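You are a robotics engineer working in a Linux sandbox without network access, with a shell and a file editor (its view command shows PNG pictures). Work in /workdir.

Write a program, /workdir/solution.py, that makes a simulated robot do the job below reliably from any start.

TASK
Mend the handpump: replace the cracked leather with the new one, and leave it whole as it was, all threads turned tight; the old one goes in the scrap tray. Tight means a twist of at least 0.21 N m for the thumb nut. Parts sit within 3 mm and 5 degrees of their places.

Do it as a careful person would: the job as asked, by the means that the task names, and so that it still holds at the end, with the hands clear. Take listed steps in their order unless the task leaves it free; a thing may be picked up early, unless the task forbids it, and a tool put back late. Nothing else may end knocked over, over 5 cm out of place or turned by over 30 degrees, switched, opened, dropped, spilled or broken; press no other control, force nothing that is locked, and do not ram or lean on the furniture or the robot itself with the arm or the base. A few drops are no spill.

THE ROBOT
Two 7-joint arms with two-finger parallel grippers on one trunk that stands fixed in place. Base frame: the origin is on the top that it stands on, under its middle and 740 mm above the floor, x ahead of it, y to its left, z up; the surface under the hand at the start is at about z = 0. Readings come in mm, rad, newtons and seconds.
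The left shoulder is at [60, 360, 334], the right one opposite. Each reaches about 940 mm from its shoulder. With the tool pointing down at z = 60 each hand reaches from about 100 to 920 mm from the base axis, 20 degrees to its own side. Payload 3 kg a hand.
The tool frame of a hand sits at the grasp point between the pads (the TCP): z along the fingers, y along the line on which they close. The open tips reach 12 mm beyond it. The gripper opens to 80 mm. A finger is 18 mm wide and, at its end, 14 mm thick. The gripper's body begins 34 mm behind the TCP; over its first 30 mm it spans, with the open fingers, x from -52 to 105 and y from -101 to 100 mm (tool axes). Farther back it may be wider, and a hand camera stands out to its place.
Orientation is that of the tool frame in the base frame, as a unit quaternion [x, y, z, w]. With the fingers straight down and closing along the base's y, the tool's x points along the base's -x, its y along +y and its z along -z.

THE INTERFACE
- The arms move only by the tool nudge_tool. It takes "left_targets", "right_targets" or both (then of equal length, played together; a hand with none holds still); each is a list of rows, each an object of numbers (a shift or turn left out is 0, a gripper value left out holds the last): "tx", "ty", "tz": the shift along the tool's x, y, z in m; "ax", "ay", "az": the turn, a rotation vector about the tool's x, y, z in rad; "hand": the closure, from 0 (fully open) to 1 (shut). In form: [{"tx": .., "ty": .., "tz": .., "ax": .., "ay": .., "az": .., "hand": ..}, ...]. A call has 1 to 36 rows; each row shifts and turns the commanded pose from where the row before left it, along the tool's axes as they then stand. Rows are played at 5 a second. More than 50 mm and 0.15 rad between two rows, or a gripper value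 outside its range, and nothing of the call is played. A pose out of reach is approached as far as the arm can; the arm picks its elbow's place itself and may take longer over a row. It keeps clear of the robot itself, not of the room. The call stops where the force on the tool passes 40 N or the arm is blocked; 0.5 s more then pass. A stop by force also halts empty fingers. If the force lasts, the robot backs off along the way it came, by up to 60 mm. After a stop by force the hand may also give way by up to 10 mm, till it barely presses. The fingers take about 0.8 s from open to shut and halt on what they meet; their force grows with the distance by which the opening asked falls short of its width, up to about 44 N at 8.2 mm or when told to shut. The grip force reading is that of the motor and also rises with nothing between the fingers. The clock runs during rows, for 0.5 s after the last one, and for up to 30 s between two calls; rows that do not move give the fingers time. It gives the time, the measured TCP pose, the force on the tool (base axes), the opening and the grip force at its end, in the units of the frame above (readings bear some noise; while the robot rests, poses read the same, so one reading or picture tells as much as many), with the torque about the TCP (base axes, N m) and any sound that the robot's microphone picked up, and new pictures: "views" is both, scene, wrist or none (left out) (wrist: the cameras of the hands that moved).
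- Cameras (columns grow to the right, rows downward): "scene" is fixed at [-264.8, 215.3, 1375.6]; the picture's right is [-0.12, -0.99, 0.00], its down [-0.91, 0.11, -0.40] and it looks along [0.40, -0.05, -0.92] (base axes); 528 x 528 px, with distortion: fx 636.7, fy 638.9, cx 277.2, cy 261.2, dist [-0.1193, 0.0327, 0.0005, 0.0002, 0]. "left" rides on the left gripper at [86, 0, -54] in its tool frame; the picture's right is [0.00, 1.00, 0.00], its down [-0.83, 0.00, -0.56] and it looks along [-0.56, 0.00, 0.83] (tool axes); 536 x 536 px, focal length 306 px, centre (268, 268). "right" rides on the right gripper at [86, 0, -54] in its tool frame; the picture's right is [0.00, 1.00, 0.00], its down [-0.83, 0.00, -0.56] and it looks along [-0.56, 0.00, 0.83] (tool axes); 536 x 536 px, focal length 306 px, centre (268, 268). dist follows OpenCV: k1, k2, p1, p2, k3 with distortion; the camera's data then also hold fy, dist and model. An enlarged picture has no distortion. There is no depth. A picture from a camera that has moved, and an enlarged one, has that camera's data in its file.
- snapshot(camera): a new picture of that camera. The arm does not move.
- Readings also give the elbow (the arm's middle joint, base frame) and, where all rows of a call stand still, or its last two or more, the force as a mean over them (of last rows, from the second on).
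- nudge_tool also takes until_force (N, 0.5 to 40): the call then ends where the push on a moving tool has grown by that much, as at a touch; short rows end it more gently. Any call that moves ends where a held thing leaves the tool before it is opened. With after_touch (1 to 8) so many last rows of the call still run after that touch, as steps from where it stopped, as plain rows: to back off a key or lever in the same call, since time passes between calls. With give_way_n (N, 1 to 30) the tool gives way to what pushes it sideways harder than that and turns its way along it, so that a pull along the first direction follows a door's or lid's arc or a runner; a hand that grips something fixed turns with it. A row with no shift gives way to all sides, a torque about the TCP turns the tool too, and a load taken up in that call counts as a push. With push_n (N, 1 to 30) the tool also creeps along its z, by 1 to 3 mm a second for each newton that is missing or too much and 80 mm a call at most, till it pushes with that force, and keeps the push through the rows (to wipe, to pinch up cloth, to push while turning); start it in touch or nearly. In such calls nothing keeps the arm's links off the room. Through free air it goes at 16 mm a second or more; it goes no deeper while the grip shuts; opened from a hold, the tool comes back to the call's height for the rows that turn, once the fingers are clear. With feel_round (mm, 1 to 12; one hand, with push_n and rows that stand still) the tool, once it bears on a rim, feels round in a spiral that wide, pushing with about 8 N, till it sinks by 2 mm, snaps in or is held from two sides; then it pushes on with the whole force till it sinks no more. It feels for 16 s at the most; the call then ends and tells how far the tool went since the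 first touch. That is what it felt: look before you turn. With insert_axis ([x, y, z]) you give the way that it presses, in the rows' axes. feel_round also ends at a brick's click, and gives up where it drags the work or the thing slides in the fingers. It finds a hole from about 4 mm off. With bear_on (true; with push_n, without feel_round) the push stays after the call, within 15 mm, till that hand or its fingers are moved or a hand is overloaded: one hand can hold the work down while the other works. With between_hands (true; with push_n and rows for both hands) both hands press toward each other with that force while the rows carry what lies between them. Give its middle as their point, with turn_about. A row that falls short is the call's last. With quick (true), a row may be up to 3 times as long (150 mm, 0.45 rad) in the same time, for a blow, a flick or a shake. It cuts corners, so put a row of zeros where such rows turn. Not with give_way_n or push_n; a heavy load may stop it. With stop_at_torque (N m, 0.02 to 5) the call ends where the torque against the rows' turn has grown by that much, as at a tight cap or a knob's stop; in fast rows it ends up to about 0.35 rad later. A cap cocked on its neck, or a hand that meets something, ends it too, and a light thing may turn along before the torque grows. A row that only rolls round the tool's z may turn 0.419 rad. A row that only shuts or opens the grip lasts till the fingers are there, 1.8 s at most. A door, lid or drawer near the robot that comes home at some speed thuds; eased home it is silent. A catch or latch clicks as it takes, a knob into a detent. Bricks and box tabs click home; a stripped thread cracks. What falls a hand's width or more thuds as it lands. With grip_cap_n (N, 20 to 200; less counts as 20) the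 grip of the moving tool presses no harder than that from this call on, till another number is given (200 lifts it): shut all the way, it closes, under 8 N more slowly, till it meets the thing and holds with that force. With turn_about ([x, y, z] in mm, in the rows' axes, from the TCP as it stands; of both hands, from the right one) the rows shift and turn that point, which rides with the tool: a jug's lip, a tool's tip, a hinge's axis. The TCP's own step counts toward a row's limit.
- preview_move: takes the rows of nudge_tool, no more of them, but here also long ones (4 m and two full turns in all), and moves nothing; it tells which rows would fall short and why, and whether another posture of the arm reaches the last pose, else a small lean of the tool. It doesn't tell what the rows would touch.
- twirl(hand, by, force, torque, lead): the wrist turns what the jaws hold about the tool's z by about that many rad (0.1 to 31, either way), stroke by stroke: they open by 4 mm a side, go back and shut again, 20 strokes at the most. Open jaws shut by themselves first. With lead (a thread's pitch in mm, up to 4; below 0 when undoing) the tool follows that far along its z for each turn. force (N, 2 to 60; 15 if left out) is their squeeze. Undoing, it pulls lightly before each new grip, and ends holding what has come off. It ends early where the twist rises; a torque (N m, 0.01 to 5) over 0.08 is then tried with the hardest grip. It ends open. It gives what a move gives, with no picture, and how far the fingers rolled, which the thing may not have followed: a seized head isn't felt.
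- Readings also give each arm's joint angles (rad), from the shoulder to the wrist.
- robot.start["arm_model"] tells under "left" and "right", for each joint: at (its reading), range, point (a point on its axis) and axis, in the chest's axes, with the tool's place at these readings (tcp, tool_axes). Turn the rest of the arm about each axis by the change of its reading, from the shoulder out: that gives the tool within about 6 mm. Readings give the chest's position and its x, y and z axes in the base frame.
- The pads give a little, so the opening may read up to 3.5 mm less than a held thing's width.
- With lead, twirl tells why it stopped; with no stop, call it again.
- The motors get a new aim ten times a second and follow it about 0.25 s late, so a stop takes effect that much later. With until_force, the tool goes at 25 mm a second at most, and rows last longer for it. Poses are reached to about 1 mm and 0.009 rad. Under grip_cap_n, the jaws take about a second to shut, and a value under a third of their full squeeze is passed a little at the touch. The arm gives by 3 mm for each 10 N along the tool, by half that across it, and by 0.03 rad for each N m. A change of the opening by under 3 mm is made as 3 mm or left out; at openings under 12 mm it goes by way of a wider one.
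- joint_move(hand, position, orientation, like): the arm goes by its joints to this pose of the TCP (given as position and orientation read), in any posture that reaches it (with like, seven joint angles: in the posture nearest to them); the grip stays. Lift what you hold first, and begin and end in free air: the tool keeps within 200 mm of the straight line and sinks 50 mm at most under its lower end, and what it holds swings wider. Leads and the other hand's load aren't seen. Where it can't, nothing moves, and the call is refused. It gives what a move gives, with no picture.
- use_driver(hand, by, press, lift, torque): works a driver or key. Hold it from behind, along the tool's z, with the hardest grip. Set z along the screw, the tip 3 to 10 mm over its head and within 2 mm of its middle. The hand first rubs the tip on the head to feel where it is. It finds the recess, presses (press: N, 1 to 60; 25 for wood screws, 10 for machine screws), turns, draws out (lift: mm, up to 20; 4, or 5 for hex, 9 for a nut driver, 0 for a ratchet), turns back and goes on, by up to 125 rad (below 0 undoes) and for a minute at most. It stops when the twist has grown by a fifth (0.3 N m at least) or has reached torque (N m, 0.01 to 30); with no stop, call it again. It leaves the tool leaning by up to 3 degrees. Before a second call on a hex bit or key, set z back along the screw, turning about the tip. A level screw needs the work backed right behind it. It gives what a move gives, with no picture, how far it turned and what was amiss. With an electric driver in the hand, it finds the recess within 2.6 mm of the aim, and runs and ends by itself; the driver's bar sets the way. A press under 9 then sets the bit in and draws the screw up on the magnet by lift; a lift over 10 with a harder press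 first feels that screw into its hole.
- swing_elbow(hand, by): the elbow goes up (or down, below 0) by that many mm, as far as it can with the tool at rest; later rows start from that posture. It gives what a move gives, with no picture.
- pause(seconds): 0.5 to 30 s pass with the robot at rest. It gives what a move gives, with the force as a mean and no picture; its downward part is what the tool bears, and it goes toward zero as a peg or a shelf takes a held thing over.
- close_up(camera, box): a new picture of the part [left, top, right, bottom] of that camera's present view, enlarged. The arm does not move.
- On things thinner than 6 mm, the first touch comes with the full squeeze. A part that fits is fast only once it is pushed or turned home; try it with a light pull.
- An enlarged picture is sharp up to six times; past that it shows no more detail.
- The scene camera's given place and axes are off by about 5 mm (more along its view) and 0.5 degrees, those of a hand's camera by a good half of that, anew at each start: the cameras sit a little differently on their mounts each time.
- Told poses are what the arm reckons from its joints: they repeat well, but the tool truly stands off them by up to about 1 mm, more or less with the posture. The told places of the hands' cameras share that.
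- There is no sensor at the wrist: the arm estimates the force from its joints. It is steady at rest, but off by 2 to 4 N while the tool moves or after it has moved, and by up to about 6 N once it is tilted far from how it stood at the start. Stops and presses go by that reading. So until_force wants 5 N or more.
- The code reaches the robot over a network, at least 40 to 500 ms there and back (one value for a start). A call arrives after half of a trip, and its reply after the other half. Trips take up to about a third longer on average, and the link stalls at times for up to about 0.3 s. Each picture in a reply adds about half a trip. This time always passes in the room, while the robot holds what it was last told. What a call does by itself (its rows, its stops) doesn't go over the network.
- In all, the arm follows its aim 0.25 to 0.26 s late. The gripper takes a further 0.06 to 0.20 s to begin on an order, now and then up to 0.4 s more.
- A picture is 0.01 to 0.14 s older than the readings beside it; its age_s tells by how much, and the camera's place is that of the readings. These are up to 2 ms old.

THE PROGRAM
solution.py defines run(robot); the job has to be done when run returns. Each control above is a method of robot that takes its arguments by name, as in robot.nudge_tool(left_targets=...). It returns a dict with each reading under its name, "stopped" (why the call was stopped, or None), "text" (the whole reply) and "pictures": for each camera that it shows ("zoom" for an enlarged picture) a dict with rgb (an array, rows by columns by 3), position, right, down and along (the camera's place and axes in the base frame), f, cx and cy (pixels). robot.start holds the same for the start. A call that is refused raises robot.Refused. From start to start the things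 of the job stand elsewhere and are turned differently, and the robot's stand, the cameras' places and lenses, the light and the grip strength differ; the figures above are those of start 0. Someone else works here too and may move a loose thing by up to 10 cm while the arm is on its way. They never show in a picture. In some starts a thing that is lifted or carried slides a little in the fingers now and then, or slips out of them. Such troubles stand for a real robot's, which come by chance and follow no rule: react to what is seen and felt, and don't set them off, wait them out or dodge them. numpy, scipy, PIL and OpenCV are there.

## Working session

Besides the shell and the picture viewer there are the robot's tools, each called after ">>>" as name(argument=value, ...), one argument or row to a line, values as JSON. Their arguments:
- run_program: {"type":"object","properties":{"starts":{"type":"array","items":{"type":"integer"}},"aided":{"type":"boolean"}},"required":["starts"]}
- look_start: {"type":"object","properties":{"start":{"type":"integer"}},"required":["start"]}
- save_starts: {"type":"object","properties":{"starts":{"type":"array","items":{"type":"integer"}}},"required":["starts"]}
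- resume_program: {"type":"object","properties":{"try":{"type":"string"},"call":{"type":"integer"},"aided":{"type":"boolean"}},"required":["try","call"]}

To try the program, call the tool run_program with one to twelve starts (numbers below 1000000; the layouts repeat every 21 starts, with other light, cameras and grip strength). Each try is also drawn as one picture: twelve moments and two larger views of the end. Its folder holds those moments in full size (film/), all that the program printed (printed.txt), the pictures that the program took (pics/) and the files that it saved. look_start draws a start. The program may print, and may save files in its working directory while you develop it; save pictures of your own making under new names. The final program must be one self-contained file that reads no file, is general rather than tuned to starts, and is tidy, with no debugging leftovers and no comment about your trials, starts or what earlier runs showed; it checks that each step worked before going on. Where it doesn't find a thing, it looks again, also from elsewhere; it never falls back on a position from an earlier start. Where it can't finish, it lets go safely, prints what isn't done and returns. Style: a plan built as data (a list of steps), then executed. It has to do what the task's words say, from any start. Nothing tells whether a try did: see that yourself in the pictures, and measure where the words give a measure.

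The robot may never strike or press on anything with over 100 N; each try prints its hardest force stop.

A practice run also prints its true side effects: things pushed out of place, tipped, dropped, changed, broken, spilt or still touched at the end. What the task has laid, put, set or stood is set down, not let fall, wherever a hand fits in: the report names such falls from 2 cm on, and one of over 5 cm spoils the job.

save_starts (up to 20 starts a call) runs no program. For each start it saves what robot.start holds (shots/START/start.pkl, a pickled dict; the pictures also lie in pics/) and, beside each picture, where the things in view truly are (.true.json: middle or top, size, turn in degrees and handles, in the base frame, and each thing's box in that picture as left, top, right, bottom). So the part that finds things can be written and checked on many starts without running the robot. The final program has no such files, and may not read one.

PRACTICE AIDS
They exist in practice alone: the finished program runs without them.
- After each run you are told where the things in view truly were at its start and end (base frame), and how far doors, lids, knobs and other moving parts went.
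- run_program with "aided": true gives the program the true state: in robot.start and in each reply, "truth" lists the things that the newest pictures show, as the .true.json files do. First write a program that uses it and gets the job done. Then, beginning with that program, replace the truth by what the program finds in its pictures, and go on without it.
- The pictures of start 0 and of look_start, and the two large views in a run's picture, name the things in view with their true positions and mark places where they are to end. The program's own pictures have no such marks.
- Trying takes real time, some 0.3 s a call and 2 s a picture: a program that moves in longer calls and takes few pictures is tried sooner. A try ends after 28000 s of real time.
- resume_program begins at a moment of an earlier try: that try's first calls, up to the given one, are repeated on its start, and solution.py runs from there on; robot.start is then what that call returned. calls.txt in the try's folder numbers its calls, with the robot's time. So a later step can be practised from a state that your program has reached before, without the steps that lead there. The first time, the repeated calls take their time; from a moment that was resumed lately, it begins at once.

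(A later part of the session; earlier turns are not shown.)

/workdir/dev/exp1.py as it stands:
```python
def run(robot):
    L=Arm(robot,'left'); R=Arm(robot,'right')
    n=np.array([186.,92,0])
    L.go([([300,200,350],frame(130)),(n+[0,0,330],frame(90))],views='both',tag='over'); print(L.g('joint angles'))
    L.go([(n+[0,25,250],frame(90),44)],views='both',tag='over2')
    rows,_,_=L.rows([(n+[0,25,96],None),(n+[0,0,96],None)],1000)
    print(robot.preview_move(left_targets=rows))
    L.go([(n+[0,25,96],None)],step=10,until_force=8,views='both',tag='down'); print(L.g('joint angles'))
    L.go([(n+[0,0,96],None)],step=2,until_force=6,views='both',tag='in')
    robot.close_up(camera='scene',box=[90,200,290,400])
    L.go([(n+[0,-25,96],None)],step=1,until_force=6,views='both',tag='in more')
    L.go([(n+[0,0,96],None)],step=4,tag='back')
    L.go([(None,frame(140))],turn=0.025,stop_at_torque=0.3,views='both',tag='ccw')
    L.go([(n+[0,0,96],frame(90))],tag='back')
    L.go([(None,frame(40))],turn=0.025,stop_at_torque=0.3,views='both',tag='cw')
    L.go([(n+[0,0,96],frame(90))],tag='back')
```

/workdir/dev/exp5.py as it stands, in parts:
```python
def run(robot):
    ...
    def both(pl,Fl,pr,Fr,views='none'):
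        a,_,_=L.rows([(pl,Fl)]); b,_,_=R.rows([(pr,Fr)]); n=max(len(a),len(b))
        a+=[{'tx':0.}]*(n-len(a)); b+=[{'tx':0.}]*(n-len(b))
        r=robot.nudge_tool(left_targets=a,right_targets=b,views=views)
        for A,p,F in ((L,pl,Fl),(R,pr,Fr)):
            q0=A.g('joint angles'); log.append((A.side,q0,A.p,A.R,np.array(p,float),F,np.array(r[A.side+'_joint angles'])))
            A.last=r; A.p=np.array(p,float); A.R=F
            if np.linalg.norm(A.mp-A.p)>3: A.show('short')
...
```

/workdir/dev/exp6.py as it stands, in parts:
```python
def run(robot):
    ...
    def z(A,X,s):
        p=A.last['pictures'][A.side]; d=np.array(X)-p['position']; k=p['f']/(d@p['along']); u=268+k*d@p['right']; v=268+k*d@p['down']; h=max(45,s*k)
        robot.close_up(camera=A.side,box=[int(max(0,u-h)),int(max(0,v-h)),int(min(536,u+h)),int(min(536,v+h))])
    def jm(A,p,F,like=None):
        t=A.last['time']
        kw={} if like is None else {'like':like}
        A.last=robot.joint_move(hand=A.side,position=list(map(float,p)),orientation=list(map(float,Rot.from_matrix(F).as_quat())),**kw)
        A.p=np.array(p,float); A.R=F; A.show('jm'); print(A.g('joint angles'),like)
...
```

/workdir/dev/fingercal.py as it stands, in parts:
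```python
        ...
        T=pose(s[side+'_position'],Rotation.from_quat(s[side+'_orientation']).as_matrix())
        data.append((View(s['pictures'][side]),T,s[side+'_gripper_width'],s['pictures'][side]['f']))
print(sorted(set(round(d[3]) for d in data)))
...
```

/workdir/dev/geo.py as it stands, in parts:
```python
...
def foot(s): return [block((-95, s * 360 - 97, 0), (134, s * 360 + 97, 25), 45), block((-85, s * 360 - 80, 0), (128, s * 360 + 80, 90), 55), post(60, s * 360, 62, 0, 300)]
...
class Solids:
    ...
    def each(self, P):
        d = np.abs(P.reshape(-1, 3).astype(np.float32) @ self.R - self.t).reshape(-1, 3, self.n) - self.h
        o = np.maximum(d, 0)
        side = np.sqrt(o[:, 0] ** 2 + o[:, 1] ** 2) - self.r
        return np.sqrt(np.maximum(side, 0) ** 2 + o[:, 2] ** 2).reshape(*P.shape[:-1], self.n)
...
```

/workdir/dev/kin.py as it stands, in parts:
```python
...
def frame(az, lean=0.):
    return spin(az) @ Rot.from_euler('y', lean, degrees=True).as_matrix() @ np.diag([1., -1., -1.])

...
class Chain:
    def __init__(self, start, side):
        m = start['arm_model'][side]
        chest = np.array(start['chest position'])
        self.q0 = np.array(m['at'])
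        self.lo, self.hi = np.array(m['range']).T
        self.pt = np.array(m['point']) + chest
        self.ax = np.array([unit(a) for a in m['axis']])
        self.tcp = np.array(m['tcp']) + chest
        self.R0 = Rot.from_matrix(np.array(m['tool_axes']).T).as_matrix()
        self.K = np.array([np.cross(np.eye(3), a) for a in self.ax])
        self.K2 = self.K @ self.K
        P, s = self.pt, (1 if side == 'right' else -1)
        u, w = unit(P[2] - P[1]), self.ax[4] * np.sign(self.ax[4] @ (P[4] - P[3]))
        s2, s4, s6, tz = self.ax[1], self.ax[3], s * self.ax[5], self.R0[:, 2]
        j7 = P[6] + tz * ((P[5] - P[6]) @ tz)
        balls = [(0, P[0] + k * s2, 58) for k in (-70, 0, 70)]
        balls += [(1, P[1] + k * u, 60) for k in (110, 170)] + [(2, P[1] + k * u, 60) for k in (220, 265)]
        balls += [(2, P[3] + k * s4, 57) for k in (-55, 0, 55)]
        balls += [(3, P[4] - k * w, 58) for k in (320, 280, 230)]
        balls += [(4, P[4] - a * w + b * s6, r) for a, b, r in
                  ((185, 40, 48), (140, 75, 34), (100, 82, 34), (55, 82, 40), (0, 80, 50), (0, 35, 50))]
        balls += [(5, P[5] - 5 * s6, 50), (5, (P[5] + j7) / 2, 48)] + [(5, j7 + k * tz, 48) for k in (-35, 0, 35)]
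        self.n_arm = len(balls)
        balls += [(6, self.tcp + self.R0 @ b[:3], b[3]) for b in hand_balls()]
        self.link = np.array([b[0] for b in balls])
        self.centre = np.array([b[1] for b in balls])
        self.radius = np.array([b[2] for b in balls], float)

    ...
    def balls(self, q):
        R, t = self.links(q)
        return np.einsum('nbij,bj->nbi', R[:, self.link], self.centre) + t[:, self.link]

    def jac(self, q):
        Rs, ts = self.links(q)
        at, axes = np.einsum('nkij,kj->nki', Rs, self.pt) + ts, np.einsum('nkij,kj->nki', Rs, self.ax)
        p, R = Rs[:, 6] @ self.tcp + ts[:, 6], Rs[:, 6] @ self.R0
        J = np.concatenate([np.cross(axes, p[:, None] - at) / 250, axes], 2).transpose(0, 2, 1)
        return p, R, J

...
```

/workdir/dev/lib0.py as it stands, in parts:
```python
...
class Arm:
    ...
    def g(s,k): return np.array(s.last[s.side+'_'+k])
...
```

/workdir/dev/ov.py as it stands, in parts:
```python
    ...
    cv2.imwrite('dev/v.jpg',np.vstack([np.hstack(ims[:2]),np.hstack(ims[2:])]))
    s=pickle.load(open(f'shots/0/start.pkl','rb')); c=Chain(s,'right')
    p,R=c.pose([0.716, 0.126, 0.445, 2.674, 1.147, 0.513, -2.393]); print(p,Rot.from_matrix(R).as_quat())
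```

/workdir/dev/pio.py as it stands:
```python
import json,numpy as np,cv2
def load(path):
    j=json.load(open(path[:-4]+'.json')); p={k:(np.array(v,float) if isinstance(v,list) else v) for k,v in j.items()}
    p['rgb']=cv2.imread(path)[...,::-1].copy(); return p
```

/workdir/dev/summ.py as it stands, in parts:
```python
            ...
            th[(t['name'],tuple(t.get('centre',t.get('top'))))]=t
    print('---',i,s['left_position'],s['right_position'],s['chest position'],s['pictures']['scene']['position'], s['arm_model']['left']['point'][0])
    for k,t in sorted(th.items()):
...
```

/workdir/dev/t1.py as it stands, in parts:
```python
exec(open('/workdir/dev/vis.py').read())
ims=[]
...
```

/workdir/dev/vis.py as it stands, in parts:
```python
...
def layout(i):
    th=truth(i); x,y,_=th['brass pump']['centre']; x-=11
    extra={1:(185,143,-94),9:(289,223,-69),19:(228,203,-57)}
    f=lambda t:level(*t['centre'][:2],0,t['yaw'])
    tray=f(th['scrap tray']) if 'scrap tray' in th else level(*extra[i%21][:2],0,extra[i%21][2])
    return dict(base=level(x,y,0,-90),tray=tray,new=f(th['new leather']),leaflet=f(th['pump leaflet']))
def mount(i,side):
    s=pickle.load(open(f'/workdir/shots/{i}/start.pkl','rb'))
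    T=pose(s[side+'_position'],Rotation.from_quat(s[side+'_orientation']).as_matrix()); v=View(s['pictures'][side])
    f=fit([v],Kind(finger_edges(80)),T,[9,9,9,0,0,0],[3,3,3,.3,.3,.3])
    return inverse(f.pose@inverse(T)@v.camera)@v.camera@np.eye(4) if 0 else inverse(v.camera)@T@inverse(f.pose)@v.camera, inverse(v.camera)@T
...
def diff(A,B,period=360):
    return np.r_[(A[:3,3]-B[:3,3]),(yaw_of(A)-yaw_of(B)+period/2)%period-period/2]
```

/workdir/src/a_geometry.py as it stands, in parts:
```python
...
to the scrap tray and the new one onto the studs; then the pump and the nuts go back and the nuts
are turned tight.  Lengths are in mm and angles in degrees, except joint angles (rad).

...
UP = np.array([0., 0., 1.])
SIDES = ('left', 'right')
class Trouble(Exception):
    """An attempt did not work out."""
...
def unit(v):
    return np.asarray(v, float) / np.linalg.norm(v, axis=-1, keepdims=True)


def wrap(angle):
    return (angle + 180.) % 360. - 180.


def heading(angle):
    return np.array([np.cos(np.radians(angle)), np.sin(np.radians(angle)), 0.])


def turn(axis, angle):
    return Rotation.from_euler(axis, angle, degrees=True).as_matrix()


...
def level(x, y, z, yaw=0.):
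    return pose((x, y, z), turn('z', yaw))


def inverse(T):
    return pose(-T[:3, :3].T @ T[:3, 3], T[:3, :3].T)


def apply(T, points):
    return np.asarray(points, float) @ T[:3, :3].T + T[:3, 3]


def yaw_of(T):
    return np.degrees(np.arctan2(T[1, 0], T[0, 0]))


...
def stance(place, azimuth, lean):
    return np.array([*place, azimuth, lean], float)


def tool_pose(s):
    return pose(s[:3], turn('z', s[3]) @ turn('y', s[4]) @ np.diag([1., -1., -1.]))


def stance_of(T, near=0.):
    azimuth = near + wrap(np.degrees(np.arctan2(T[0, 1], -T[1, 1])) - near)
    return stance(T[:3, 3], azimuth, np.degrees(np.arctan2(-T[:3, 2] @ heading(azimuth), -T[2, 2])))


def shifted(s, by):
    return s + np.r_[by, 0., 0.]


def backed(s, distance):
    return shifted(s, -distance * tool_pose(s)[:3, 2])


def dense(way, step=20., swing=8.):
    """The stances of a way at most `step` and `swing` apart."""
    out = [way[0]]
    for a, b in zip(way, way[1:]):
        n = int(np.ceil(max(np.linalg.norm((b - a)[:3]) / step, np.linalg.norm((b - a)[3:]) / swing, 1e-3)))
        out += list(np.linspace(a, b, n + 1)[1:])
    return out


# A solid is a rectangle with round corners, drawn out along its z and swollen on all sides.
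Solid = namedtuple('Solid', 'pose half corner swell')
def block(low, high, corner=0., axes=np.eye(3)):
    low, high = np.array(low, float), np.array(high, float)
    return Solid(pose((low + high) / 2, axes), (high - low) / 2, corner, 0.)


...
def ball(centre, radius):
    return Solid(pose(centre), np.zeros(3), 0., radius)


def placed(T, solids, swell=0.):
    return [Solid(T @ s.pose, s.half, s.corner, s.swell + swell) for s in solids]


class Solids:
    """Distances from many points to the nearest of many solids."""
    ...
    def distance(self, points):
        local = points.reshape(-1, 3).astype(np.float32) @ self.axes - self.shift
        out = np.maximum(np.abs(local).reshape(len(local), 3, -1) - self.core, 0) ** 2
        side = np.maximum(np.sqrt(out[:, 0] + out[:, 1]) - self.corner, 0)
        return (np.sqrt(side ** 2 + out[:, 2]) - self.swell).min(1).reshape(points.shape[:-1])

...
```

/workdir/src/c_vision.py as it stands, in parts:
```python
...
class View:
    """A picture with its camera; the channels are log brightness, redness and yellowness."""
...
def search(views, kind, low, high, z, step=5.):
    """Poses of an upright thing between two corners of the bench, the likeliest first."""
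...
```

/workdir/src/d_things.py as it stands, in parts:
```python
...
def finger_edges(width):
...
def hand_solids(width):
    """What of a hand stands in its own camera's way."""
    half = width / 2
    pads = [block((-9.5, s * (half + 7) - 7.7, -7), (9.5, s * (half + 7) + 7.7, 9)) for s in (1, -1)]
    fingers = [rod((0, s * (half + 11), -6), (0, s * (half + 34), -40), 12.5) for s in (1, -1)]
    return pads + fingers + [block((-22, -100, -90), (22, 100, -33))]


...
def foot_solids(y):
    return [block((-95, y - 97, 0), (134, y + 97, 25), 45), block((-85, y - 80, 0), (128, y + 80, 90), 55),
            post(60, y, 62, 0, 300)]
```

View /workdir/dev/v.jpg

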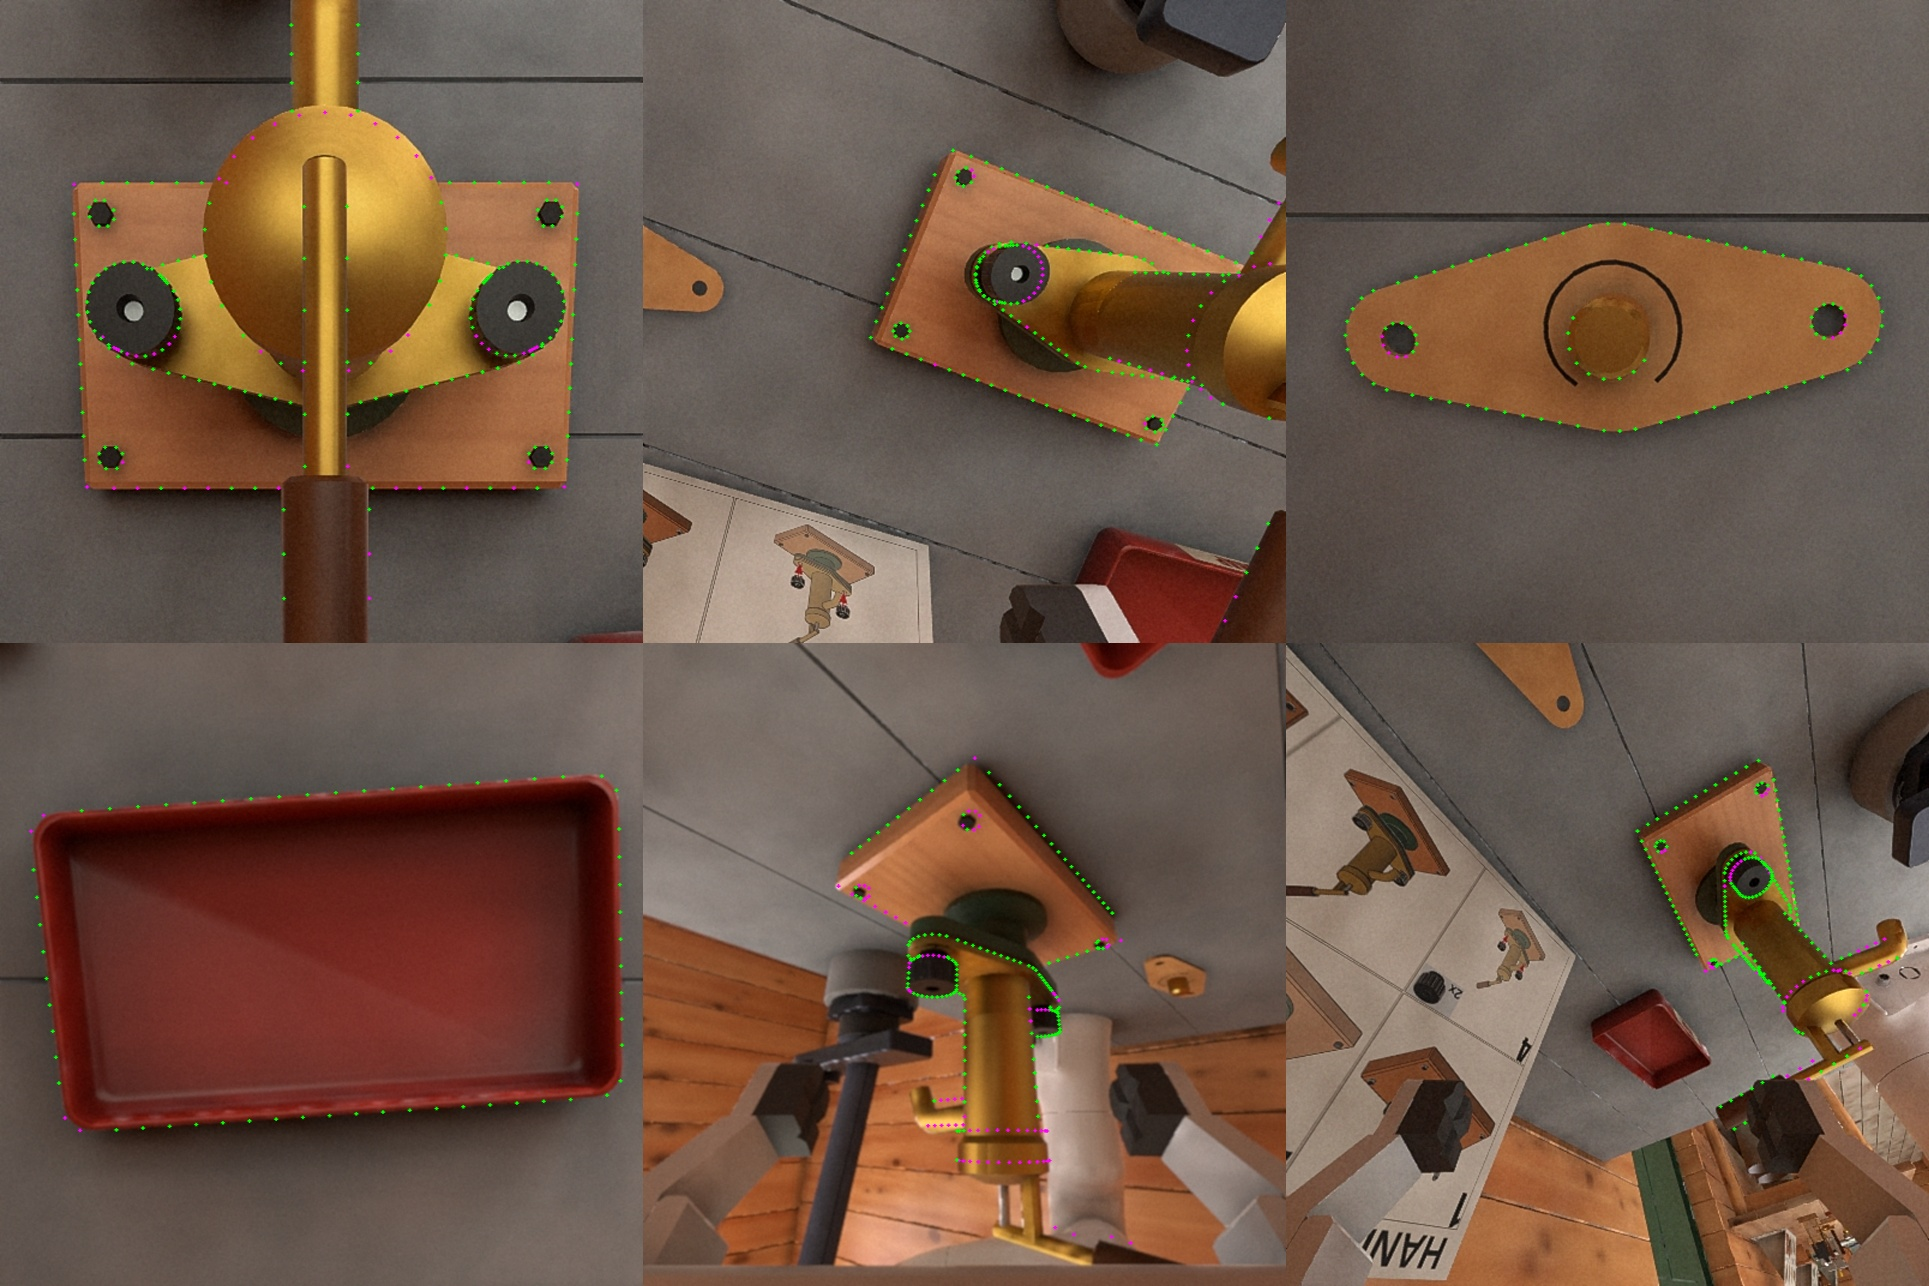

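```bash
cd /workdir
python3 - <<'E'
s=open('/workdir/src/a_geometry.py').read()
s=s.replace('''def tool_pose(s):
    return pose(s[:3], turn('z', s[3]) @ turn('y', s[4]) @ np.diag([1., -1., -1.]))
''','''def tool_pose(s):
    """The pose of a stance, or the poses of many."""
    (ca, cl), (sa, sl) = np.cos(np.radians(s.T[3:])), np.sin(np.radians(s.T[3:]))
    zero = 0 * ca
    return np.array([[ca * cl, sa * cl, -sl, zero], [sa, -ca, zero, zero],
                     [-ca * sl, -sa * sl, -cl, zero], [*s.T[:3], zero + 1]]).T
''')
s=s.replace('''def backed(s, distance):
    return shifted(s, -distance * tool_pose(s)[:3, 2])
''','''def raised(s, height):
    return shifted(s, height * UP)


def swung(s, angle):
    return s + [0., 0., 0., angle, 0.]


def backed(s, distance):
    return shifted(s, -distance * tool_pose(s)[:3, 2])
''')
a=s.index('def dense('); b=s.index('# A solid is')
s=s[:a]+'''def between(a, b, step, swing):
    """The stances after a up to b, at most `step` and `swing` apart; a and b may be many."""
    count = max(np.linalg.norm((b - a)[..., :3], axis=-1).max() / step,
                np.linalg.norm((b - a)[..., 3:], axis=-1).max() / swing)
    return np.linspace(a, b, max(1, int(np.ceil(count - 1e-6))) + 1)[1:]


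'''+s[b:]
open('/workdir/src/a_geometry.py','w').write(s)
E
cat > src/e_arms.py <<'E'


# ---------------------------------------------------------------------------------------- the arms

HAND_BALLS = np.array([(x, y, -46, 14) for x in (-9, 9) for y in np.linspace(-89, 89, 11)]
                      + [(0, y, z, 28) for y in np.linspace(-77, 77, 6) for z in (-62, -80)]
                      + [(x, y, z, 10) for x in (-44, -30) for y in (-10, 10) for z in (-50, -64)]
                      + [(0, 0, -95, 38), (0, 0, -130, 53), (60, 0, -127, 33), (55, 0, -82, 18)]
                      + [(88, y, -54, 23) for y in (-6, 6)], float)
REST = np.array([0., -.6, 0., 2.2, 0., 1.7, .4])
LINK_MARGIN, JOINT_MARGIN = 8., .06


def finger_balls(width):
    return np.array([(0, s * (width / 2 + y), z, r) for s in (1, -1) for y, z, r in ((7, 0, 10), (13, -13, 11), (22, -27, 13))])


class Chain:
    """The kinematics of one arm for many postures at once, with balls that cover its links."""

    def __init__(self, start, side):
        model, chest = start['arm_model'][side], np.array(start['chest position'])
        self.home = np.array(model['at'])
        self.low, self.high = np.array(model['range']).T
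        self.points, self.axes = np.array(model['point']) + chest, unit(model['axis'])
        self.tool = pose(model['tcp'] + chest, Rotation.from_matrix(np.array(model['tool_axes']).T).as_matrix())
        self.cross = np.array([np.cross(np.eye(3), a) for a in self.axes])
        shoulder, _, _, elbow, wrist, _, flange = self.points
        upper, down = unit(self.points[2] - shoulder), self.tool[:3, 2]
        fore = self.axes[4] * np.sign(self.axes[4] @ (wrist - elbow))
        aside = self.axes[5] * (1 if side == 'right' else -1)
        flange = flange + down * ((wrist - flange) @ down)
        balls = [(0, shoulder + k * self.axes[1], 58) for k in (-70, 0, 70)]
        balls += [(link, shoulder + k * upper, 60) for link, k in ((1, 110), (1, 170), (2, 220), (2, 265))]
        balls += [(2, elbow + k * self.axes[3], 57) for k in (-55, 0, 55)]
        balls += [(3, wrist - k * fore, 58) for k in (320, 280, 230)]
        balls += [(4, wrist - k * fore + off * aside, r) for k, off, r in
                  ((185, 40, 48), (140, 75, 34), (100, 82, 34), (55, 82, 40), (0, 80, 50), (0, 35, 50))]
        balls += [(5, wrist - 5 * aside, 50), (5, (wrist + flange) / 2, 48)]
        balls += [(5, flange + k * down, 48) for k in (-35, 0, 35)]
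        self.link, self.centres, self.radii = (np.array(part) for part in zip(*balls))

    def links(self, Q):
        change = (np.atleast_2d(Q) - self.home)[..., None, None]
        own = np.eye(3) + np.sin(change) * self.cross + (1 - np.cos(change)) * (self.cross @ self.cross)
        turns, shifts = [np.tile(np.eye(3), (len(own), 1, 1))], [np.zeros((len(own), 3))]
        for i in range(7):
            turns.append(turns[-1] @ own[:, i])
            shifts.append(shifts[-1] + (turns[-2] - turns[-1]) @ self.points[i])
        return np.stack(turns[1:], 1), np.stack(shifts[1:], 1)

    def shape(self, Q):
        """The poses of the tool and the centres of the links' balls."""
        turns, shifts = self.links(Q)
        last = np.tile(np.eye(4), (len(turns), 1, 1))
        last[:, :3, :3], last[:, :3, 3] = turns[:, 6], shifts[:, 6]
        return last @ self.tool, np.einsum('nbij,bj->nbi', turns[:, self.link], self.centres) + shifts[:, self.link]

    def solve(self, Q, T, rounds):
        """The least changes of the postures Q that reach the poses T, and which of them arrive."""
        for done in range(rounds + 1):
            turns, shifts = self.links(Q)
            place = turns[:, 6] @ self.tool[:3, 3] + shifts[:, 6]
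            twist = T[..., :3, :3] @ (turns[:, 6] @ self.tool[:3, :3]).transpose(0, 2, 1)
            error = np.c_[(T[..., :3, 3] - place) / 250, Rotation.from_matrix(twist).as_rotvec()]
            if done == rounds:
                return Q, np.linalg.norm(error, axis=1) < 2e-3
            axes = np.einsum('nkij,kj->nki', turns, self.axes)
            levers = place[:, None] - np.einsum('nkij,kj->nki', turns, self.points) - shifts
            columns = np.concatenate([np.cross(axes, levers) / 250, axes], 2)
            step = (columns @ np.linalg.solve(columns.transpose(0, 2, 1) @ columns + 1e-4 * np.eye(6), error[..., None]))[..., 0]
            step /= np.maximum(1, 2 * np.abs(step).max(1, keepdims=True))
            Q = np.clip(Q + step, self.low + (rounds > 5) * .2, self.high - (rounds > 5) * .2)

    def solids(self, q):
        (tool,), (centres,) = self.shape(q)
        hand = placed(tool, [block((-55, -102, -150), (110, 102, 12), 40.)])
        return hand + [ball(c, r) for c, r in zip(centres, self.radii)]


def riding(T, balls):
    """The centres of balls that ride with the tools T."""
    return balls[..., :3] @ T[:, :3, :3].transpose(0, 2, 1) + T[:, None, :3, 3]


class Room:
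    """What one arm, with its jaws at some opening, has to keep clear of."""

    def __init__(self, chain, solids, opening, random):
        self.chain, self.random = chain, random
        self.solids, self.foot = Solids(solids), Solids(foot_solids(chain.points[0, 1]))
        self.hand = np.r_[HAND_BALLS, finger_balls(opening)]

    def hand_gap(self, T):
        return (self.solids.distance(riding(T, self.hand)) - self.hand[:, 3]).min(1)

    def gap(self, Q, load=None):
        """The least clearance in each posture; `load` holds more balls that ride with the tool."""
        chain = self.chain
        T, centres = chain.shape(Q)
        near, moving, far = chain.link <= 1, chain.link >= 1, chain.link >= 4
        outer = np.concatenate([centres[:, far], riding(T, self.hand)], 1), np.r_[chain.radii[far], self.hand[:, 3]]
        gaps = [self.hand_gap(T), self.solids.distance(centres[:, moving]) - chain.radii[moving] - LINK_MARGIN,
                self.foot.distance(outer[0]) - outer[1] - LINK_MARGIN,
                np.linalg.norm(outer[0][:, :, None] - centres[:, None, near], axis=3) - outer[1][:, None] - chain.radii[near],
                100 * (np.minimum(Q - chain.low, chain.high - Q) - JOINT_MARGIN)]
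        if load is not None:
            spots = riding(T, load)
            gaps += [np.minimum(self.solids.distance(spots), self.foot.distance(spots)) - load[..., 3],
                     np.linalg.norm(spots[:, :, None] - centres[:, None], axis=3) - load[..., 3:] - chain.radii]
        return np.min([g.reshape(len(T), -1).min(1) for g in gaps], 0)

    def postures(self, stances, tries):
        """Clear postures that reach the stances, and the index of the stance of each."""
        index = np.repeat(np.arange(len(stances)), tries)
        seeds = self.random.uniform(self.chain.low, self.chain.high, (len(index), 7))
        seeds[::2, :6] = REST[:6] + self.random.normal(0, .6, seeds[::2, :6].shape)
        Q, arrived = self.chain.solve(seeds, tool_pose(stances[index]), 24)
        if arrived.any():
            arrived[arrived] = self.gap(Q[arrived]) > 0
        return Q[arrived], index[arrived]

    def follow(self, Q, ways, loads=None):
        """Track each way from its posture as the arm would: the last postures and the least clearances."""
        Q, gap = Q.copy(), np.full(len(Q), 50.)
        for leg in range(ways.shape[1] - 1):
            for stances in between(ways[:, leg], ways[:, leg + 1], 25., 10.) if len(Q) else ():
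                live = np.flatnonzero(gap > 0)
                if len(live):
                    after, arrived = self.chain.solve(Q[live], tool_pose(stances[live]), 3)
                    smooth = arrived & (np.abs(after - Q[live]).max(1) < .4)
                    room = self.gap(after, None if loads is None else loads[live])
                    Q[live], gap[live] = after, np.where(smooth, np.minimum(gap[live], room), -1.)
        return Q, gap

    def path(self, start, goal, margin=15.):
        """Postures from start to goal, between which the arm can go by its joints."""
        ends = np.array([start, goal])
        least = np.minimum(self.gap(ends) - 1.5, margin)

        def clear(a, b):
            Q = np.linspace(a, b, 2 + int(np.abs(b - a).max() / .03))
            needed = np.minimum((least + 40 * np.abs(Q[:, None] - ends).max(2)).min(1), margin)
            return (self.gap(Q) >= needed).all()

        def grow(tree, towards):
            branch = min(tree, key=lambda nodes: np.linalg.norm(nodes[-1] - towards))
            while True:
                length = np.abs(towards - branch[-1]).max()
                node = branch[-1] + (towards - branch[-1]) * min(1., .4 / max(length, 1e-9))
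                if not clear(branch[-1], node):
                    return branch, False
                branch = branch + [node]
                tree.append(branch)
                if length <= .4:
                    return branch, True

        trees = [[start]], [[goal]]
        for count in range(600):
            sample = ends[self.random.integers(2)] if count % 3 else REST
            sample = goal if count == 0 else sample + self.random.normal(0, self.random.uniform(.1, 1.), 7)
            grown, _ = grow(trees[count % 2], sample)
            joined, met = grow(trees[1 - count % 2], grown[-1])
            if met:
                nodes = (grown + joined[::-1])[::-1 if count % 2 else 1]
                kept = [0]
                while kept[-1] < len(nodes) - 1:
                    kept.append(next((j for j in range(len(nodes) - 1, kept[-1] + 1, -1)
                                      if clear(nodes[kept[-1]], nodes[j])), kept[-1] + 1))
                return [nodes[i] for i in kept]
        raise Trouble('there is no clear path for the arm')


class Arm:
    """One arm with its camera.  `aim` is the commanded pose, from which the rows of a move count."""

    def __init__(self, robot, side):
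        self.robot, self.side, self.reading = robot, side, robot.start
        self.chain = Chain(robot.start, side)
        self.aim, self.stance = self.pose, stance_of(self.pose)
        self.mount = inverse(self.pose) @ View(robot.start['pictures'][side]).camera
        self.mount_error = np.eye(4)

    def read(self, name):
        return np.array(self.reading[f'{self.side}_{name}'], float)

    @property
    def pose(self):
        return pose(self.read('position'), Rotation.from_quat(self.read('orientation')).as_matrix())

    @property
    def joints(self):
        return self.read('joint angles')

    @property
    def width(self):
        return float(self.read('gripper_width'))

    def ask(self, control, **arguments):
        try:
            return getattr(self.robot, control)(**arguments)
        except self.robot.Refused as why:
            raise Trouble(f'{control} was refused: {why}') from None

    def pause(self, seconds=.5):
        self.reading = self.ask('pause', seconds=seconds)

    def rows(self, way, step, swing):
        """The rows for a way: stances to pass, and numbers, which are openings of the jaws."""
        rows, aim, at = [], self.aim, self.stance
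        for item in way:
            if np.isscalar(item):
                rows.append({'hand': float(np.clip(1 - item / 80, 0, 1))})
                continue
            for at in between(at, item, step, swing):
                change, aim = inverse(aim) @ tool_pose(at), tool_pose(at)
                values = np.r_[change[:3, 3] / 1000, Rotation.from_matrix(change[:3, :3]).as_rotvec()]
                rows.append(dict(zip(('tx', 'ty', 'tz', 'ax', 'ay', 'az'), values.tolist())))
        return rows, aim, at

    def move(self, way, step=25., swing=8., **options):
        """Follow a way; tells why the arm stopped short of its end, if it did."""
        rows, self.aim, self.stance = self.rows(way, step, swing)
        for first in range(0, len(rows), 36):
            self.reading = self.ask('nudge_tool', **{f'{self.side}_targets': rows[first:first + 36]}, **options)
            why = self.reading['stopped'] or ('out of reach' in self.reading['text'] and 'out of reach')
            if why:
                self.aim, self.stance = self.pose, stance_of(self.pose, self.stance[3])
                return why
        return None

    def go(self, way, **options):
        why = self.move(way, **options)
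        if why:
            raise Trouble(f'the {self.side} arm stopped: {why}')

    def feel(self, target, force, step=2.):
        """Go straight and slowly towards a stance; tells whether something was met on the way."""
        line, aimed = unit((target - self.stance)[:3]), target
        why = self.move([target], step=step, until_force=force)
        if why:
            self.stance = shifted(aimed, line * (line @ (self.pose[:3, 3] - aimed[:3])))
            self.aim = tool_pose(self.stance)
        return bool(why)

    def reaches(self, way):
        rows = self.rows(way, 150., 15.)[0][:36]
        return 'every row is in reach' in self.ask('preview_move', **{f'{self.side}_targets': rows})['text']

    def travel(self, path):
        """Go by the joints through postures, in hops short enough to be made as they are planned."""
        for a, b in zip(path, path[1:]):
            tools = self.chain.shape(np.linspace(a, b, 20))[0]
            length = np.linalg.norm(np.diff(tools[:, :3, 3], axis=0), axis=1).sum()
            for q in np.linspace(a, b, 2 + int(max(length / 280, np.abs(b - a).max() / 1.3)))[1:]:
                T = self.chain.shape(q)[0][0]
                self.aim, self.stance = self.pose, stance_of(self.pose)
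                self.reading = self.ask('joint_move', hand=self.side, position=T[:3, 3].tolist(), like=q.tolist(),
                                        orientation=Rotation.from_matrix(T[:3, :3]).as_quat().tolist())
                if self.reading['stopped'] or np.abs(self.joints - q).max() > .15:
                    self.aim, self.stance = self.pose, stance_of(self.pose)
                    raise Trouble(f"the {self.side} arm did not arrive: {self.reading['stopped']}")
                self.aim, self.stance = T, stance_of(T)

    def look(self, centre=None, radius=0.):
        """A view of all that the camera sees, or an enlarged one of a ball; None if that is out of sight."""
        if centre is None:
            picture = self.ask('snapshot', camera=self.side)['pictures'][self.side]
        else:
            whole = self.robot.start['pictures'][self.side]
            x, y, depth = apply(inverse(self.pose @ self.mount), centre)
            size = whole['rgb'].shape[0]
            middle = np.array([whole['cx'], whole['cy']]) + whole['f'] * np.array([x, y]) / max(depth, 1.)
            if middle.min() < 0 or middle.max() > size:
                return None
            half = int(np.clip(whole['f'] * radius * np.linalg.norm([x, y, depth]) / depth ** 2, size / 12, size / 2))
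            corner = np.clip(middle - half, 0, size - 2 * half).astype(int)
            picture = self.ask('close_up', camera=self.side, box=[*corner.tolist(), *(corner + 2 * half).tolist()])['pictures']['zoom']
        return View(picture, self.mount_error, placed(self.pose, hand_solids(self.width)))

    def calibrate(self):
        """Find how the camera truly sits, from where it sees the open fingers."""
        self.go([80., 80.])
        self.mount_error = np.eye(4)
        view = self.look()
        view.screens = []
        found = fit([view], Kind(finger_edges(80.)), self.pose, (10, 10, 10, 0, 0, 0), (3, 3, 3, .3, .3, .3))
        if found.share < .7:
            raise Trouble(f'the {self.side} camera does not see its fingers')
        self.mount = inverse(self.pose) @ view.camera
        self.mount_error = inverse(view.camera) @ self.pose @ inverse(found.pose) @ view.camera
E
cat > dev/t4.py <<'E'
exec(open('/workdir/dev/vis.py').read()); exec(open('/workdir/src/e_arms.py').read())
s=np.array([1,2,3,40.,25]); print(np.abs(tool_pose(s)-pose(s[:3],turn('z',40)@turn('y',25)@np.diag([1,-1,-1]))).max(), tool_pose(np.array([s,s,s])).shape, np.abs(tool_pose(np.array([s,s*2,s]))[1]-tool_pose(2*s)).max())
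st=pickle.load(open('shots/0/start.pkl','rb')); c=Chain(st,'right'); cl=Chain(st,'left')
mt=inverse(pose(st['right_position'],Rotation.from_quat(st['right_orientation']).as_matrix()))@View(st['pictures']['right']).camera
for eye,tgt in (((250,-300,540),(290,-130,0)),((230,-290,520),(290,-150,0)),((250,-330,560),(300,-140,0))):
    z=unit(np.subtract(tgt,eye)); x=unit(np.cross([1,0,0],z)); C=pose(eye,np.c_[x,np.cross(z,x),z]); T=C@inverse(mt)
    Q,ok=c.solve(REST[None],T,30); print(Q,ok,T[:3,3],c.shape(Q)[1][0].min(0),cl.shape(Q)[0][0][:3,3])
lo=[]
for i in range(40):
    st=pickle.load(open(f'shots/{i}/start.pkl','rb'))
    for side in SIDES:
        c=Chain(st,side); T,B=c.shape(c.home); H=riding(T,HAND_BALLS)[0]; lo.append([*T[0,:3,3],(B[0,3:,1]-c.radii[3:]).min(),(B[0,3:,0]+c.radii[3:]).max(),H[:,0].max()])
lo=np.array(lo); print(lo.min(0),lo.max(0)); print(np.sort(lo[:,2])[:10],np.sort(lo[:,3])[:10],np.sort(lo[:,5])[-10:])
E
python3 dev/t4.py
```

```text
2.220446049250313e-16 (3, 4, 4) 0.0
[[ 0.18 -0.66 -0.08  2.36  0.3   1.93  0.08]] [ True] [ 296.74 -272.2   452.6 ] [ -99.09 -443.14  333.9 ] [296.82 272.54 452.63]
[[ 0.18 -0.74 -0.04  2.46  0.29  1.87  0.11]] [ True] [ 280.41 -266.41  433.4 ] [-115.13 -444.92  333.9 ] [280.49 266.74 433.45]
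[[ 0.15 -0.66 -0.13  2.31  0.26  1.99  0.03]] [ True] [ 298.   -300.49  473.85] [-100.74 -444.93  333.9 ] [298.07 300.83 473.89]
[ 345.   -440.6   308.2  -559.37  392.86  389.  ] [608.3  560.4  417.6  250.07 656.31 652.32]
[308.2 310.5 311.1 312.5 312.6 312.6 312.7 313.  316.  316.2] [-559.37 -551.47 -536.3  -532.02 -523.02 -493.3  -489.5  -476.2  -475.85 -472.97] [632.03 636.33 641.07 641.31 647.4  647.85 648.85 649.   651.92 652.32]
```

```bash
cd /workdir; sed -i 's/^REST = .*/REST = np.array([.15, -.66, -.13, 2.31, .26, 1.99, .03])/' src/e_arms.py
cat > src/f_routes.py <<'E'


# ------------------------------------------------------------------------------------------ routes

# How a thing is held: the TCP's height over its bottom, its width there, the jaws' opening on the
# way in, the lift that frees it from the studs, and its grips (azimuth, lean, half a stroke, cost).
# The hand is too wide to stand upright beside the barrel, so it leans away from the pump at a nut.
Hold = namedtuple('Hold', 'height width opening rise grips')
NUT_HOLD = Hold(17.5, 27., 40., 21., [(a, 25, half, 150 / half + abs(a) / 200)
                                      for a in range(-40, 41, 5) for half in (50, 45, 40, 34, 27)])
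LEATHER_HOLD = Hold(18., 21.5, 44., 42., [(a, lean, 0, 1.2 * abs(np.cos(np.radians(a))) + abs(lean) / 15)
                                          for a in range(0, 360, 15) for lean in (0, -15, 15)])
PUMP_HOLD = Hold(109., 52., 76., 42., [(a, lean, 0, cost) for a in range(0, 360, 15)
                                       for lean, cost in ((-55, 0), (-65, .3), (-48, .3), (55, 1), (65, 1.3))])

THINGS = {'base': (BASE, None), 'tray': (TRAY, None), 'leaflet': (LEAFLET, None), 'pump': (PUMP, PUMP_HOLD),
          'cracked leather': (OLD_LEATHER, LEATHER_HOLD), 'new leather': (NEW_LEATHER, LEATHER_HOLD),
          'right nut': (NUT, NUT_HOLD), 'left nut': (NUT, NUT_HOLD)}
SEATS = {'pump': level(0, 0, PUMP_SEAT), 'cracked leather': level(0, 0, LEATHER_SEAT), 'new leather': level(0, 0, LEATHER_SEAT),
         'right nut': level(STUDS[1], 0, NUT_SEAT), 'left nut': level(STUDS[0], 0, NUT_SEAT, 180)}
GATE = 70.

# One end of a route: the thing's pose there, the arm's posture at the gate, and the hand's stances:
# at the gate with open jaws, gripping, with the thing lifted clear, and at carrying height.
End = namedtuple('End', 'pose posture gate grip lifted over')
Route = namedtuple('Route', 'cost arm half near far')


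def grip_stance(T, hold, grip):
    return stance(apply(T, hold.height * UP), yaw_of(T) + grip[0], grip[1])


def stance_for(T, held, azimuth):
    """The stance that brings a thing to T if it has the pose `held` in the tool's frame."""
    s = stance_of(T @ inverse(held), azimuth)
    return shifted(s, T[:3, 3] - (tool_pose(s) @ held)[:3, 3])


def tightness(gap):
    return np.maximum(0, 1 - gap / 12) ** 2


def takings(room, room_with_thing, hold, T):
    """The ways to grip a thing at T, turn it and lift it: (cost, grip, first posture, last posture)."""
    grips = np.array(hold.grips, float)
    ways = []
    for grip in grips:
        s = grip_stance(T, hold, grip)
        low, high = swung(s, -grip[2]), swung(s, grip[2])
        ways.append([backed(s, GATE), s, low, high, *[raised(t, hold.rise) for t in (high, low, s)]])
    ways = np.array(ways)
    fits = np.all([room_with_thing.hand_gap(tool_pose(ways[:, k])) > 0 for k in range(4)], 0)
    grips, ways = grips[fits], ways[fits]
    if not len(ways):
        return []
    first, index = room_with_thing.postures(ways[:, 0], max(10, 700 // len(ways)))
    last, gap = room_with_thing.follow(first, ways[index, :4])
    first, last, index, gap = (a[gap > 0] for a in (first, last, index, gap))
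    last, lift_gap = room.follow(last, ways[index, 3:])
    cost = grips[index, 3] + tightness(np.minimum(gap, lift_gap)) + .05 * np.linalg.norm(first - REST, axis=1)
    return [(cost[i], grips[index[i]], first[i], last[i]) for i in np.argsort(cost) if lift_gap[i] > 0]


def best_route(arm, room, taken, name, near, fars):
    """The cheapest of a sample of routes from a taking at `near` to one of `fars` (pose, cost)."""
    kind, hold = THINGS[name]
    drafts = []
    for _ in range(1500 if taken and fars else 0):
        cost, grip, first, last = taken[int(len(taken) * room.random.random() ** 2.5)]
        far, far_cost = fars[int(len(fars) * room.random.random() ** 2)]
        a, b = grip_stance(near, hold, grip), grip_stance(far, hold, grip)
        b[3] = a[3] + wrap(b[3] - a[3]) - 360 * np.sign(wrap(b[3] - a[3])) * (room.random.random() < .2)
        lifted, extra = raised(a, hold.rise), room.random.choice([0, 0, 35, 70, 130])
        leave = shifted(lifted, extra * UP + (kind is NUT) * (35 * heading(a[3]) + 15 * UP))
        arrive = raised(b, room.random.choice([45, 75, max(45, leave[2] - b[2])]))
        cost += far_cost + abs(b[3] - a[3]) / 200 + (extra + arrive[2] - b[2]) / 200 + .3 * room.random.random()
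        drafts.append((cost, grip, first, last, far, [backed(a, GATE), a, lifted, leave, arrive, b, backed(b, GATE)]))
    drafts.sort(key=lambda draft: draft[0])
    for batch in (drafts[:100], drafts[100:350], drafts[350:800], drafts[800:]) if drafts else ():
        costs, grips, firsts, Q, poses, ways = (np.array(part) for part in zip(*batch))
        balls = np.array(kind.balls, float)
        loads = np.array([np.c_[apply(inverse(tool_pose(way[1])) @ near, balls[:, :3]), balls[:, 3]] for way in ways])
        live = np.flatnonzero(np.all([room.hand_gap(tool_pose(ways[:, k])) > 0 for k in (3, 4, 5, 6)], 0))
        gaps = np.full(len(batch), 50.)
        for legs, loaded in ((slice(2, 4), False), (slice(3, 5), True), (slice(4, 7), False)):
            Q[live], gap = room.follow(Q[live], ways[live, legs], loads[live] if loaded else None)
            gaps[live], live = np.minimum(gaps[live], gap), live[gap > 0]
        if len(live):
            i = live[(costs + tightness(gaps))[live].argmin()]
            way = ways[i]
            return Route(costs[i] + tightness(gaps[i]), arm, grips[i, 2], End(near, firsts[i], *way[:4]),
                         End(poses[i], Q[i], way[6], way[5], raised(way[5], 25), way[4]))
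    return None


def free_spots(kind, solids, origin):
    """Poses (with costs, the cheapest first) in which a thing can stand on the bench."""
    poses = np.array([level(x, y, 0, yaw) for x in range(90, 480, 30) for y in range(-420, 421, 30) for yaw in range(0, 360, 30)])
    balls = np.array(kind.balls + [(0, 0, 110, 30)], float)
    free = (Solids(solids).distance(riding(poses, balls)) - balls[:, 3]).min(1)
    wanted = 55 if kind is NUT else 100
    cost = np.linalg.norm(poses[:, :2, 3] - origin[:2, 3], axis=1) / 250 + np.maximum(wanted - free, 0) / 20
    return [(poses[i], cost[i]) for i in np.argsort(cost) if free[i] > 15][:1500]
E
cat > dev/t5.py <<'E'
exec(open('/workdir/dev/vis.py').read())
for f in ('e_arms','f_routes'): exec(compile(open(f'/workdir/src/{f}.py').read(),f,'exec'))
FIX=MAST+foot_solids(360)+foot_solids(-360)
rng=np.random.default_rng(0)
def things(at,*but): return [s for n,T in at.items() if n not in but for s in placed(T,THINGS[n][0].solids)]
def plan(ch,at,name,near,fars):
    kind,hold=THINGS[name]; out=[]
    for side,oth in (('left','right'),('right','left')):
        sol=[BENCH]+WALLS+MAST+foot_solids(ch[oth].points[0,1])+placed(np.eye(4),ch[oth].solids(REST),15)+things(at,name)
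        r0=Room(ch[side],sol,hold.opening,rng); r1=Room(ch[side],sol+placed(near,kind.solids),hold.opening,rng)
        tk=takings(r0,r1,hold,near); r=best_route(side,r0,tk,name,near,fars)
        if r: out.append((r,r1,len(tk)))
    return min(out,key=lambda r:r[0].cost) if out else (None,None,0)
for i in map(int,sys.argv[1:]):
    st=pickle.load(open(f'shots/{i}/start.pkl','rb')); ch={s:Chain(st,s) for s in SIDES}; Ly=layout(i); B=Ly['base']
    at={'base':B,'tray':Ly['tray'],'leaflet':Ly['leaflet'],'new leather':Ly['new']}
    for n in ('pump','cracked leather','right nut','left nut'): at[n]=B@SEATS[n]
    print('---',i,B[:2,3])
    for name,back in (('right nut',0),('left nut',0),('pump',0),('cracked leather',0),('new leather',1),('pump',1),('left nut',1),('right nut',1)):
        t=time.time(); near=B@SEATS[name]; kind=THINGS[name][0]
        if back: fars=[(at[name]@level(0,0,0,y),0) for y in (range(0,360,15) if kind is NUT else [0])]
        elif name=='cracked leather': fars=[(at['tray']@level(0,0,4,y),0) for y in (0,180)]
        else: fars=free_spots(kind,FIX+things(at),near)
        r,room,n=plan(ch,at,name,near,fars)
        if r is None: print(name,back,'NO ROUTE'); continue
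        t1=time.time()
        try: p=len(room.path(REST,(r.far if back else r.near).posture))
        except Trouble: p='NOPATH'
        print('%-8s'%name[:8],back,r.arm[0],'c%.1f'%r.cost,'n',n,'half',r.half,'az,lean',r.near.grip[3:],'far',r.far.grip[[0,1,3]].round(),'z',r.near.over[2],r.far.over[2],'path',p,'t %.1f %.1f'%(t1-t,time.time()-t1))
        at[name]=near if back else r.far.pose
E
export OMP_NUM_THREADS=1 OPENBLAS_NUM_THREADS=1; (python3 dev/t5.py 0 > /tmp/a.txt 2>&1 &  python3 dev/t5.py 1 > /tmp/b.txt 2>&1; wait); cat /tmp/a.txt /tmp/b.txt
```

```text
--- 0 [186.  80.]
right nu 0 l c5.6 n 151 half 45.0 az,lean [-75.  25.] far [270. -90. -75.] z 132.5 92.5 path 3 t 3.1 0.1
left nut 0 r c6.8 n 29 half 34.0 az,lean [65. 25.] far [330. 180.  65.] z 132.5 62.5 path 4 t 1.6 1.9
pump     0 l c3.8 n 56 half 0.0 az,lean [ 90. -55.] far [450. 270. 270.] z 295.0 154.0 path 3 t 2.1 0.1
cracked  0 r c1.4 n 204 half 0.0 az,lean [180.   0.] far [272. 355. 154.] z 165.0 67.0 path 2 t 3.5 0.0
new leat 1 r c3.8 n 196 half 0.0 az,lean [ 0. 15.] far [ 138.  -95. -121.] z 200.0 63.0 path 3 t 2.4 0.0
pump     1 l c1.6 n 48 half 0.0 az,lean [ 75. -55.] far [450. 270. 255.] z 260.0 154.0 path 2 t 2.2 0.0
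left nut 1 r c6.1 n 46 half 34.0 az,lean [65. 25.] far [330. 180.  65.] z 132.5 62.5 path NOPATH t 1.0 2.0
right nu 1 l c4.9 n 145 half 45.0 az,lean [-75.  25.] far [270. -90. -75.] z 132.5 62.5 path 4 t 1.8 0.1
--- 1 [186. -70.]
right nu 0 l c6.5 n 44 half 34.0 az,lean [-65.  25.] far [ 270. -240.  -65.] z 132.5 62.5 path 5 t 1.2 0.2
left nut 0 r c5.6 n 165 half 45.0 az,lean [75. 25.] far [330.   0.  75.] z 167.5 62.5 path 3 t 1.9 0.0
pump     0 r c2.5 n 49 half 0.0 az,lean [-60. -55.] far [420. 180.  -0.] z 260.0 154.0 path 2 t 1.3 0.0
cracked  0 r c2.4 n 51 half 0.0 az,lean [180. -15.] far [185. 143. 176.] z 200.0 97.0 path 2 t 5.4 0.0
new leat 1 l c3.3 n 205 half 0.0 az,lean [ 0. 15.] far [ 120. -231.   84.] z 165.0 93.0 path 2 t 5.2 0.0
pump     1 r c0.9 n 64 half 0.0 az,lean [-75. -55.] far [420. 180. -15.] z 260.0 154.0 path 2 t 0.8 0.0
left nut 1 r c4.9 n 147 half 45.0 az,lean [75. 25.] far [330.   0.  75.] z 132.5 62.5 path 3 t 1.7 0.1
right nu 1 l c5.9 n 44 half 34.0 az,lean [-65.  25.] far [ 270. -240.  -65.] z 132.5 62.5 path 3 t 0.9 0.2
```

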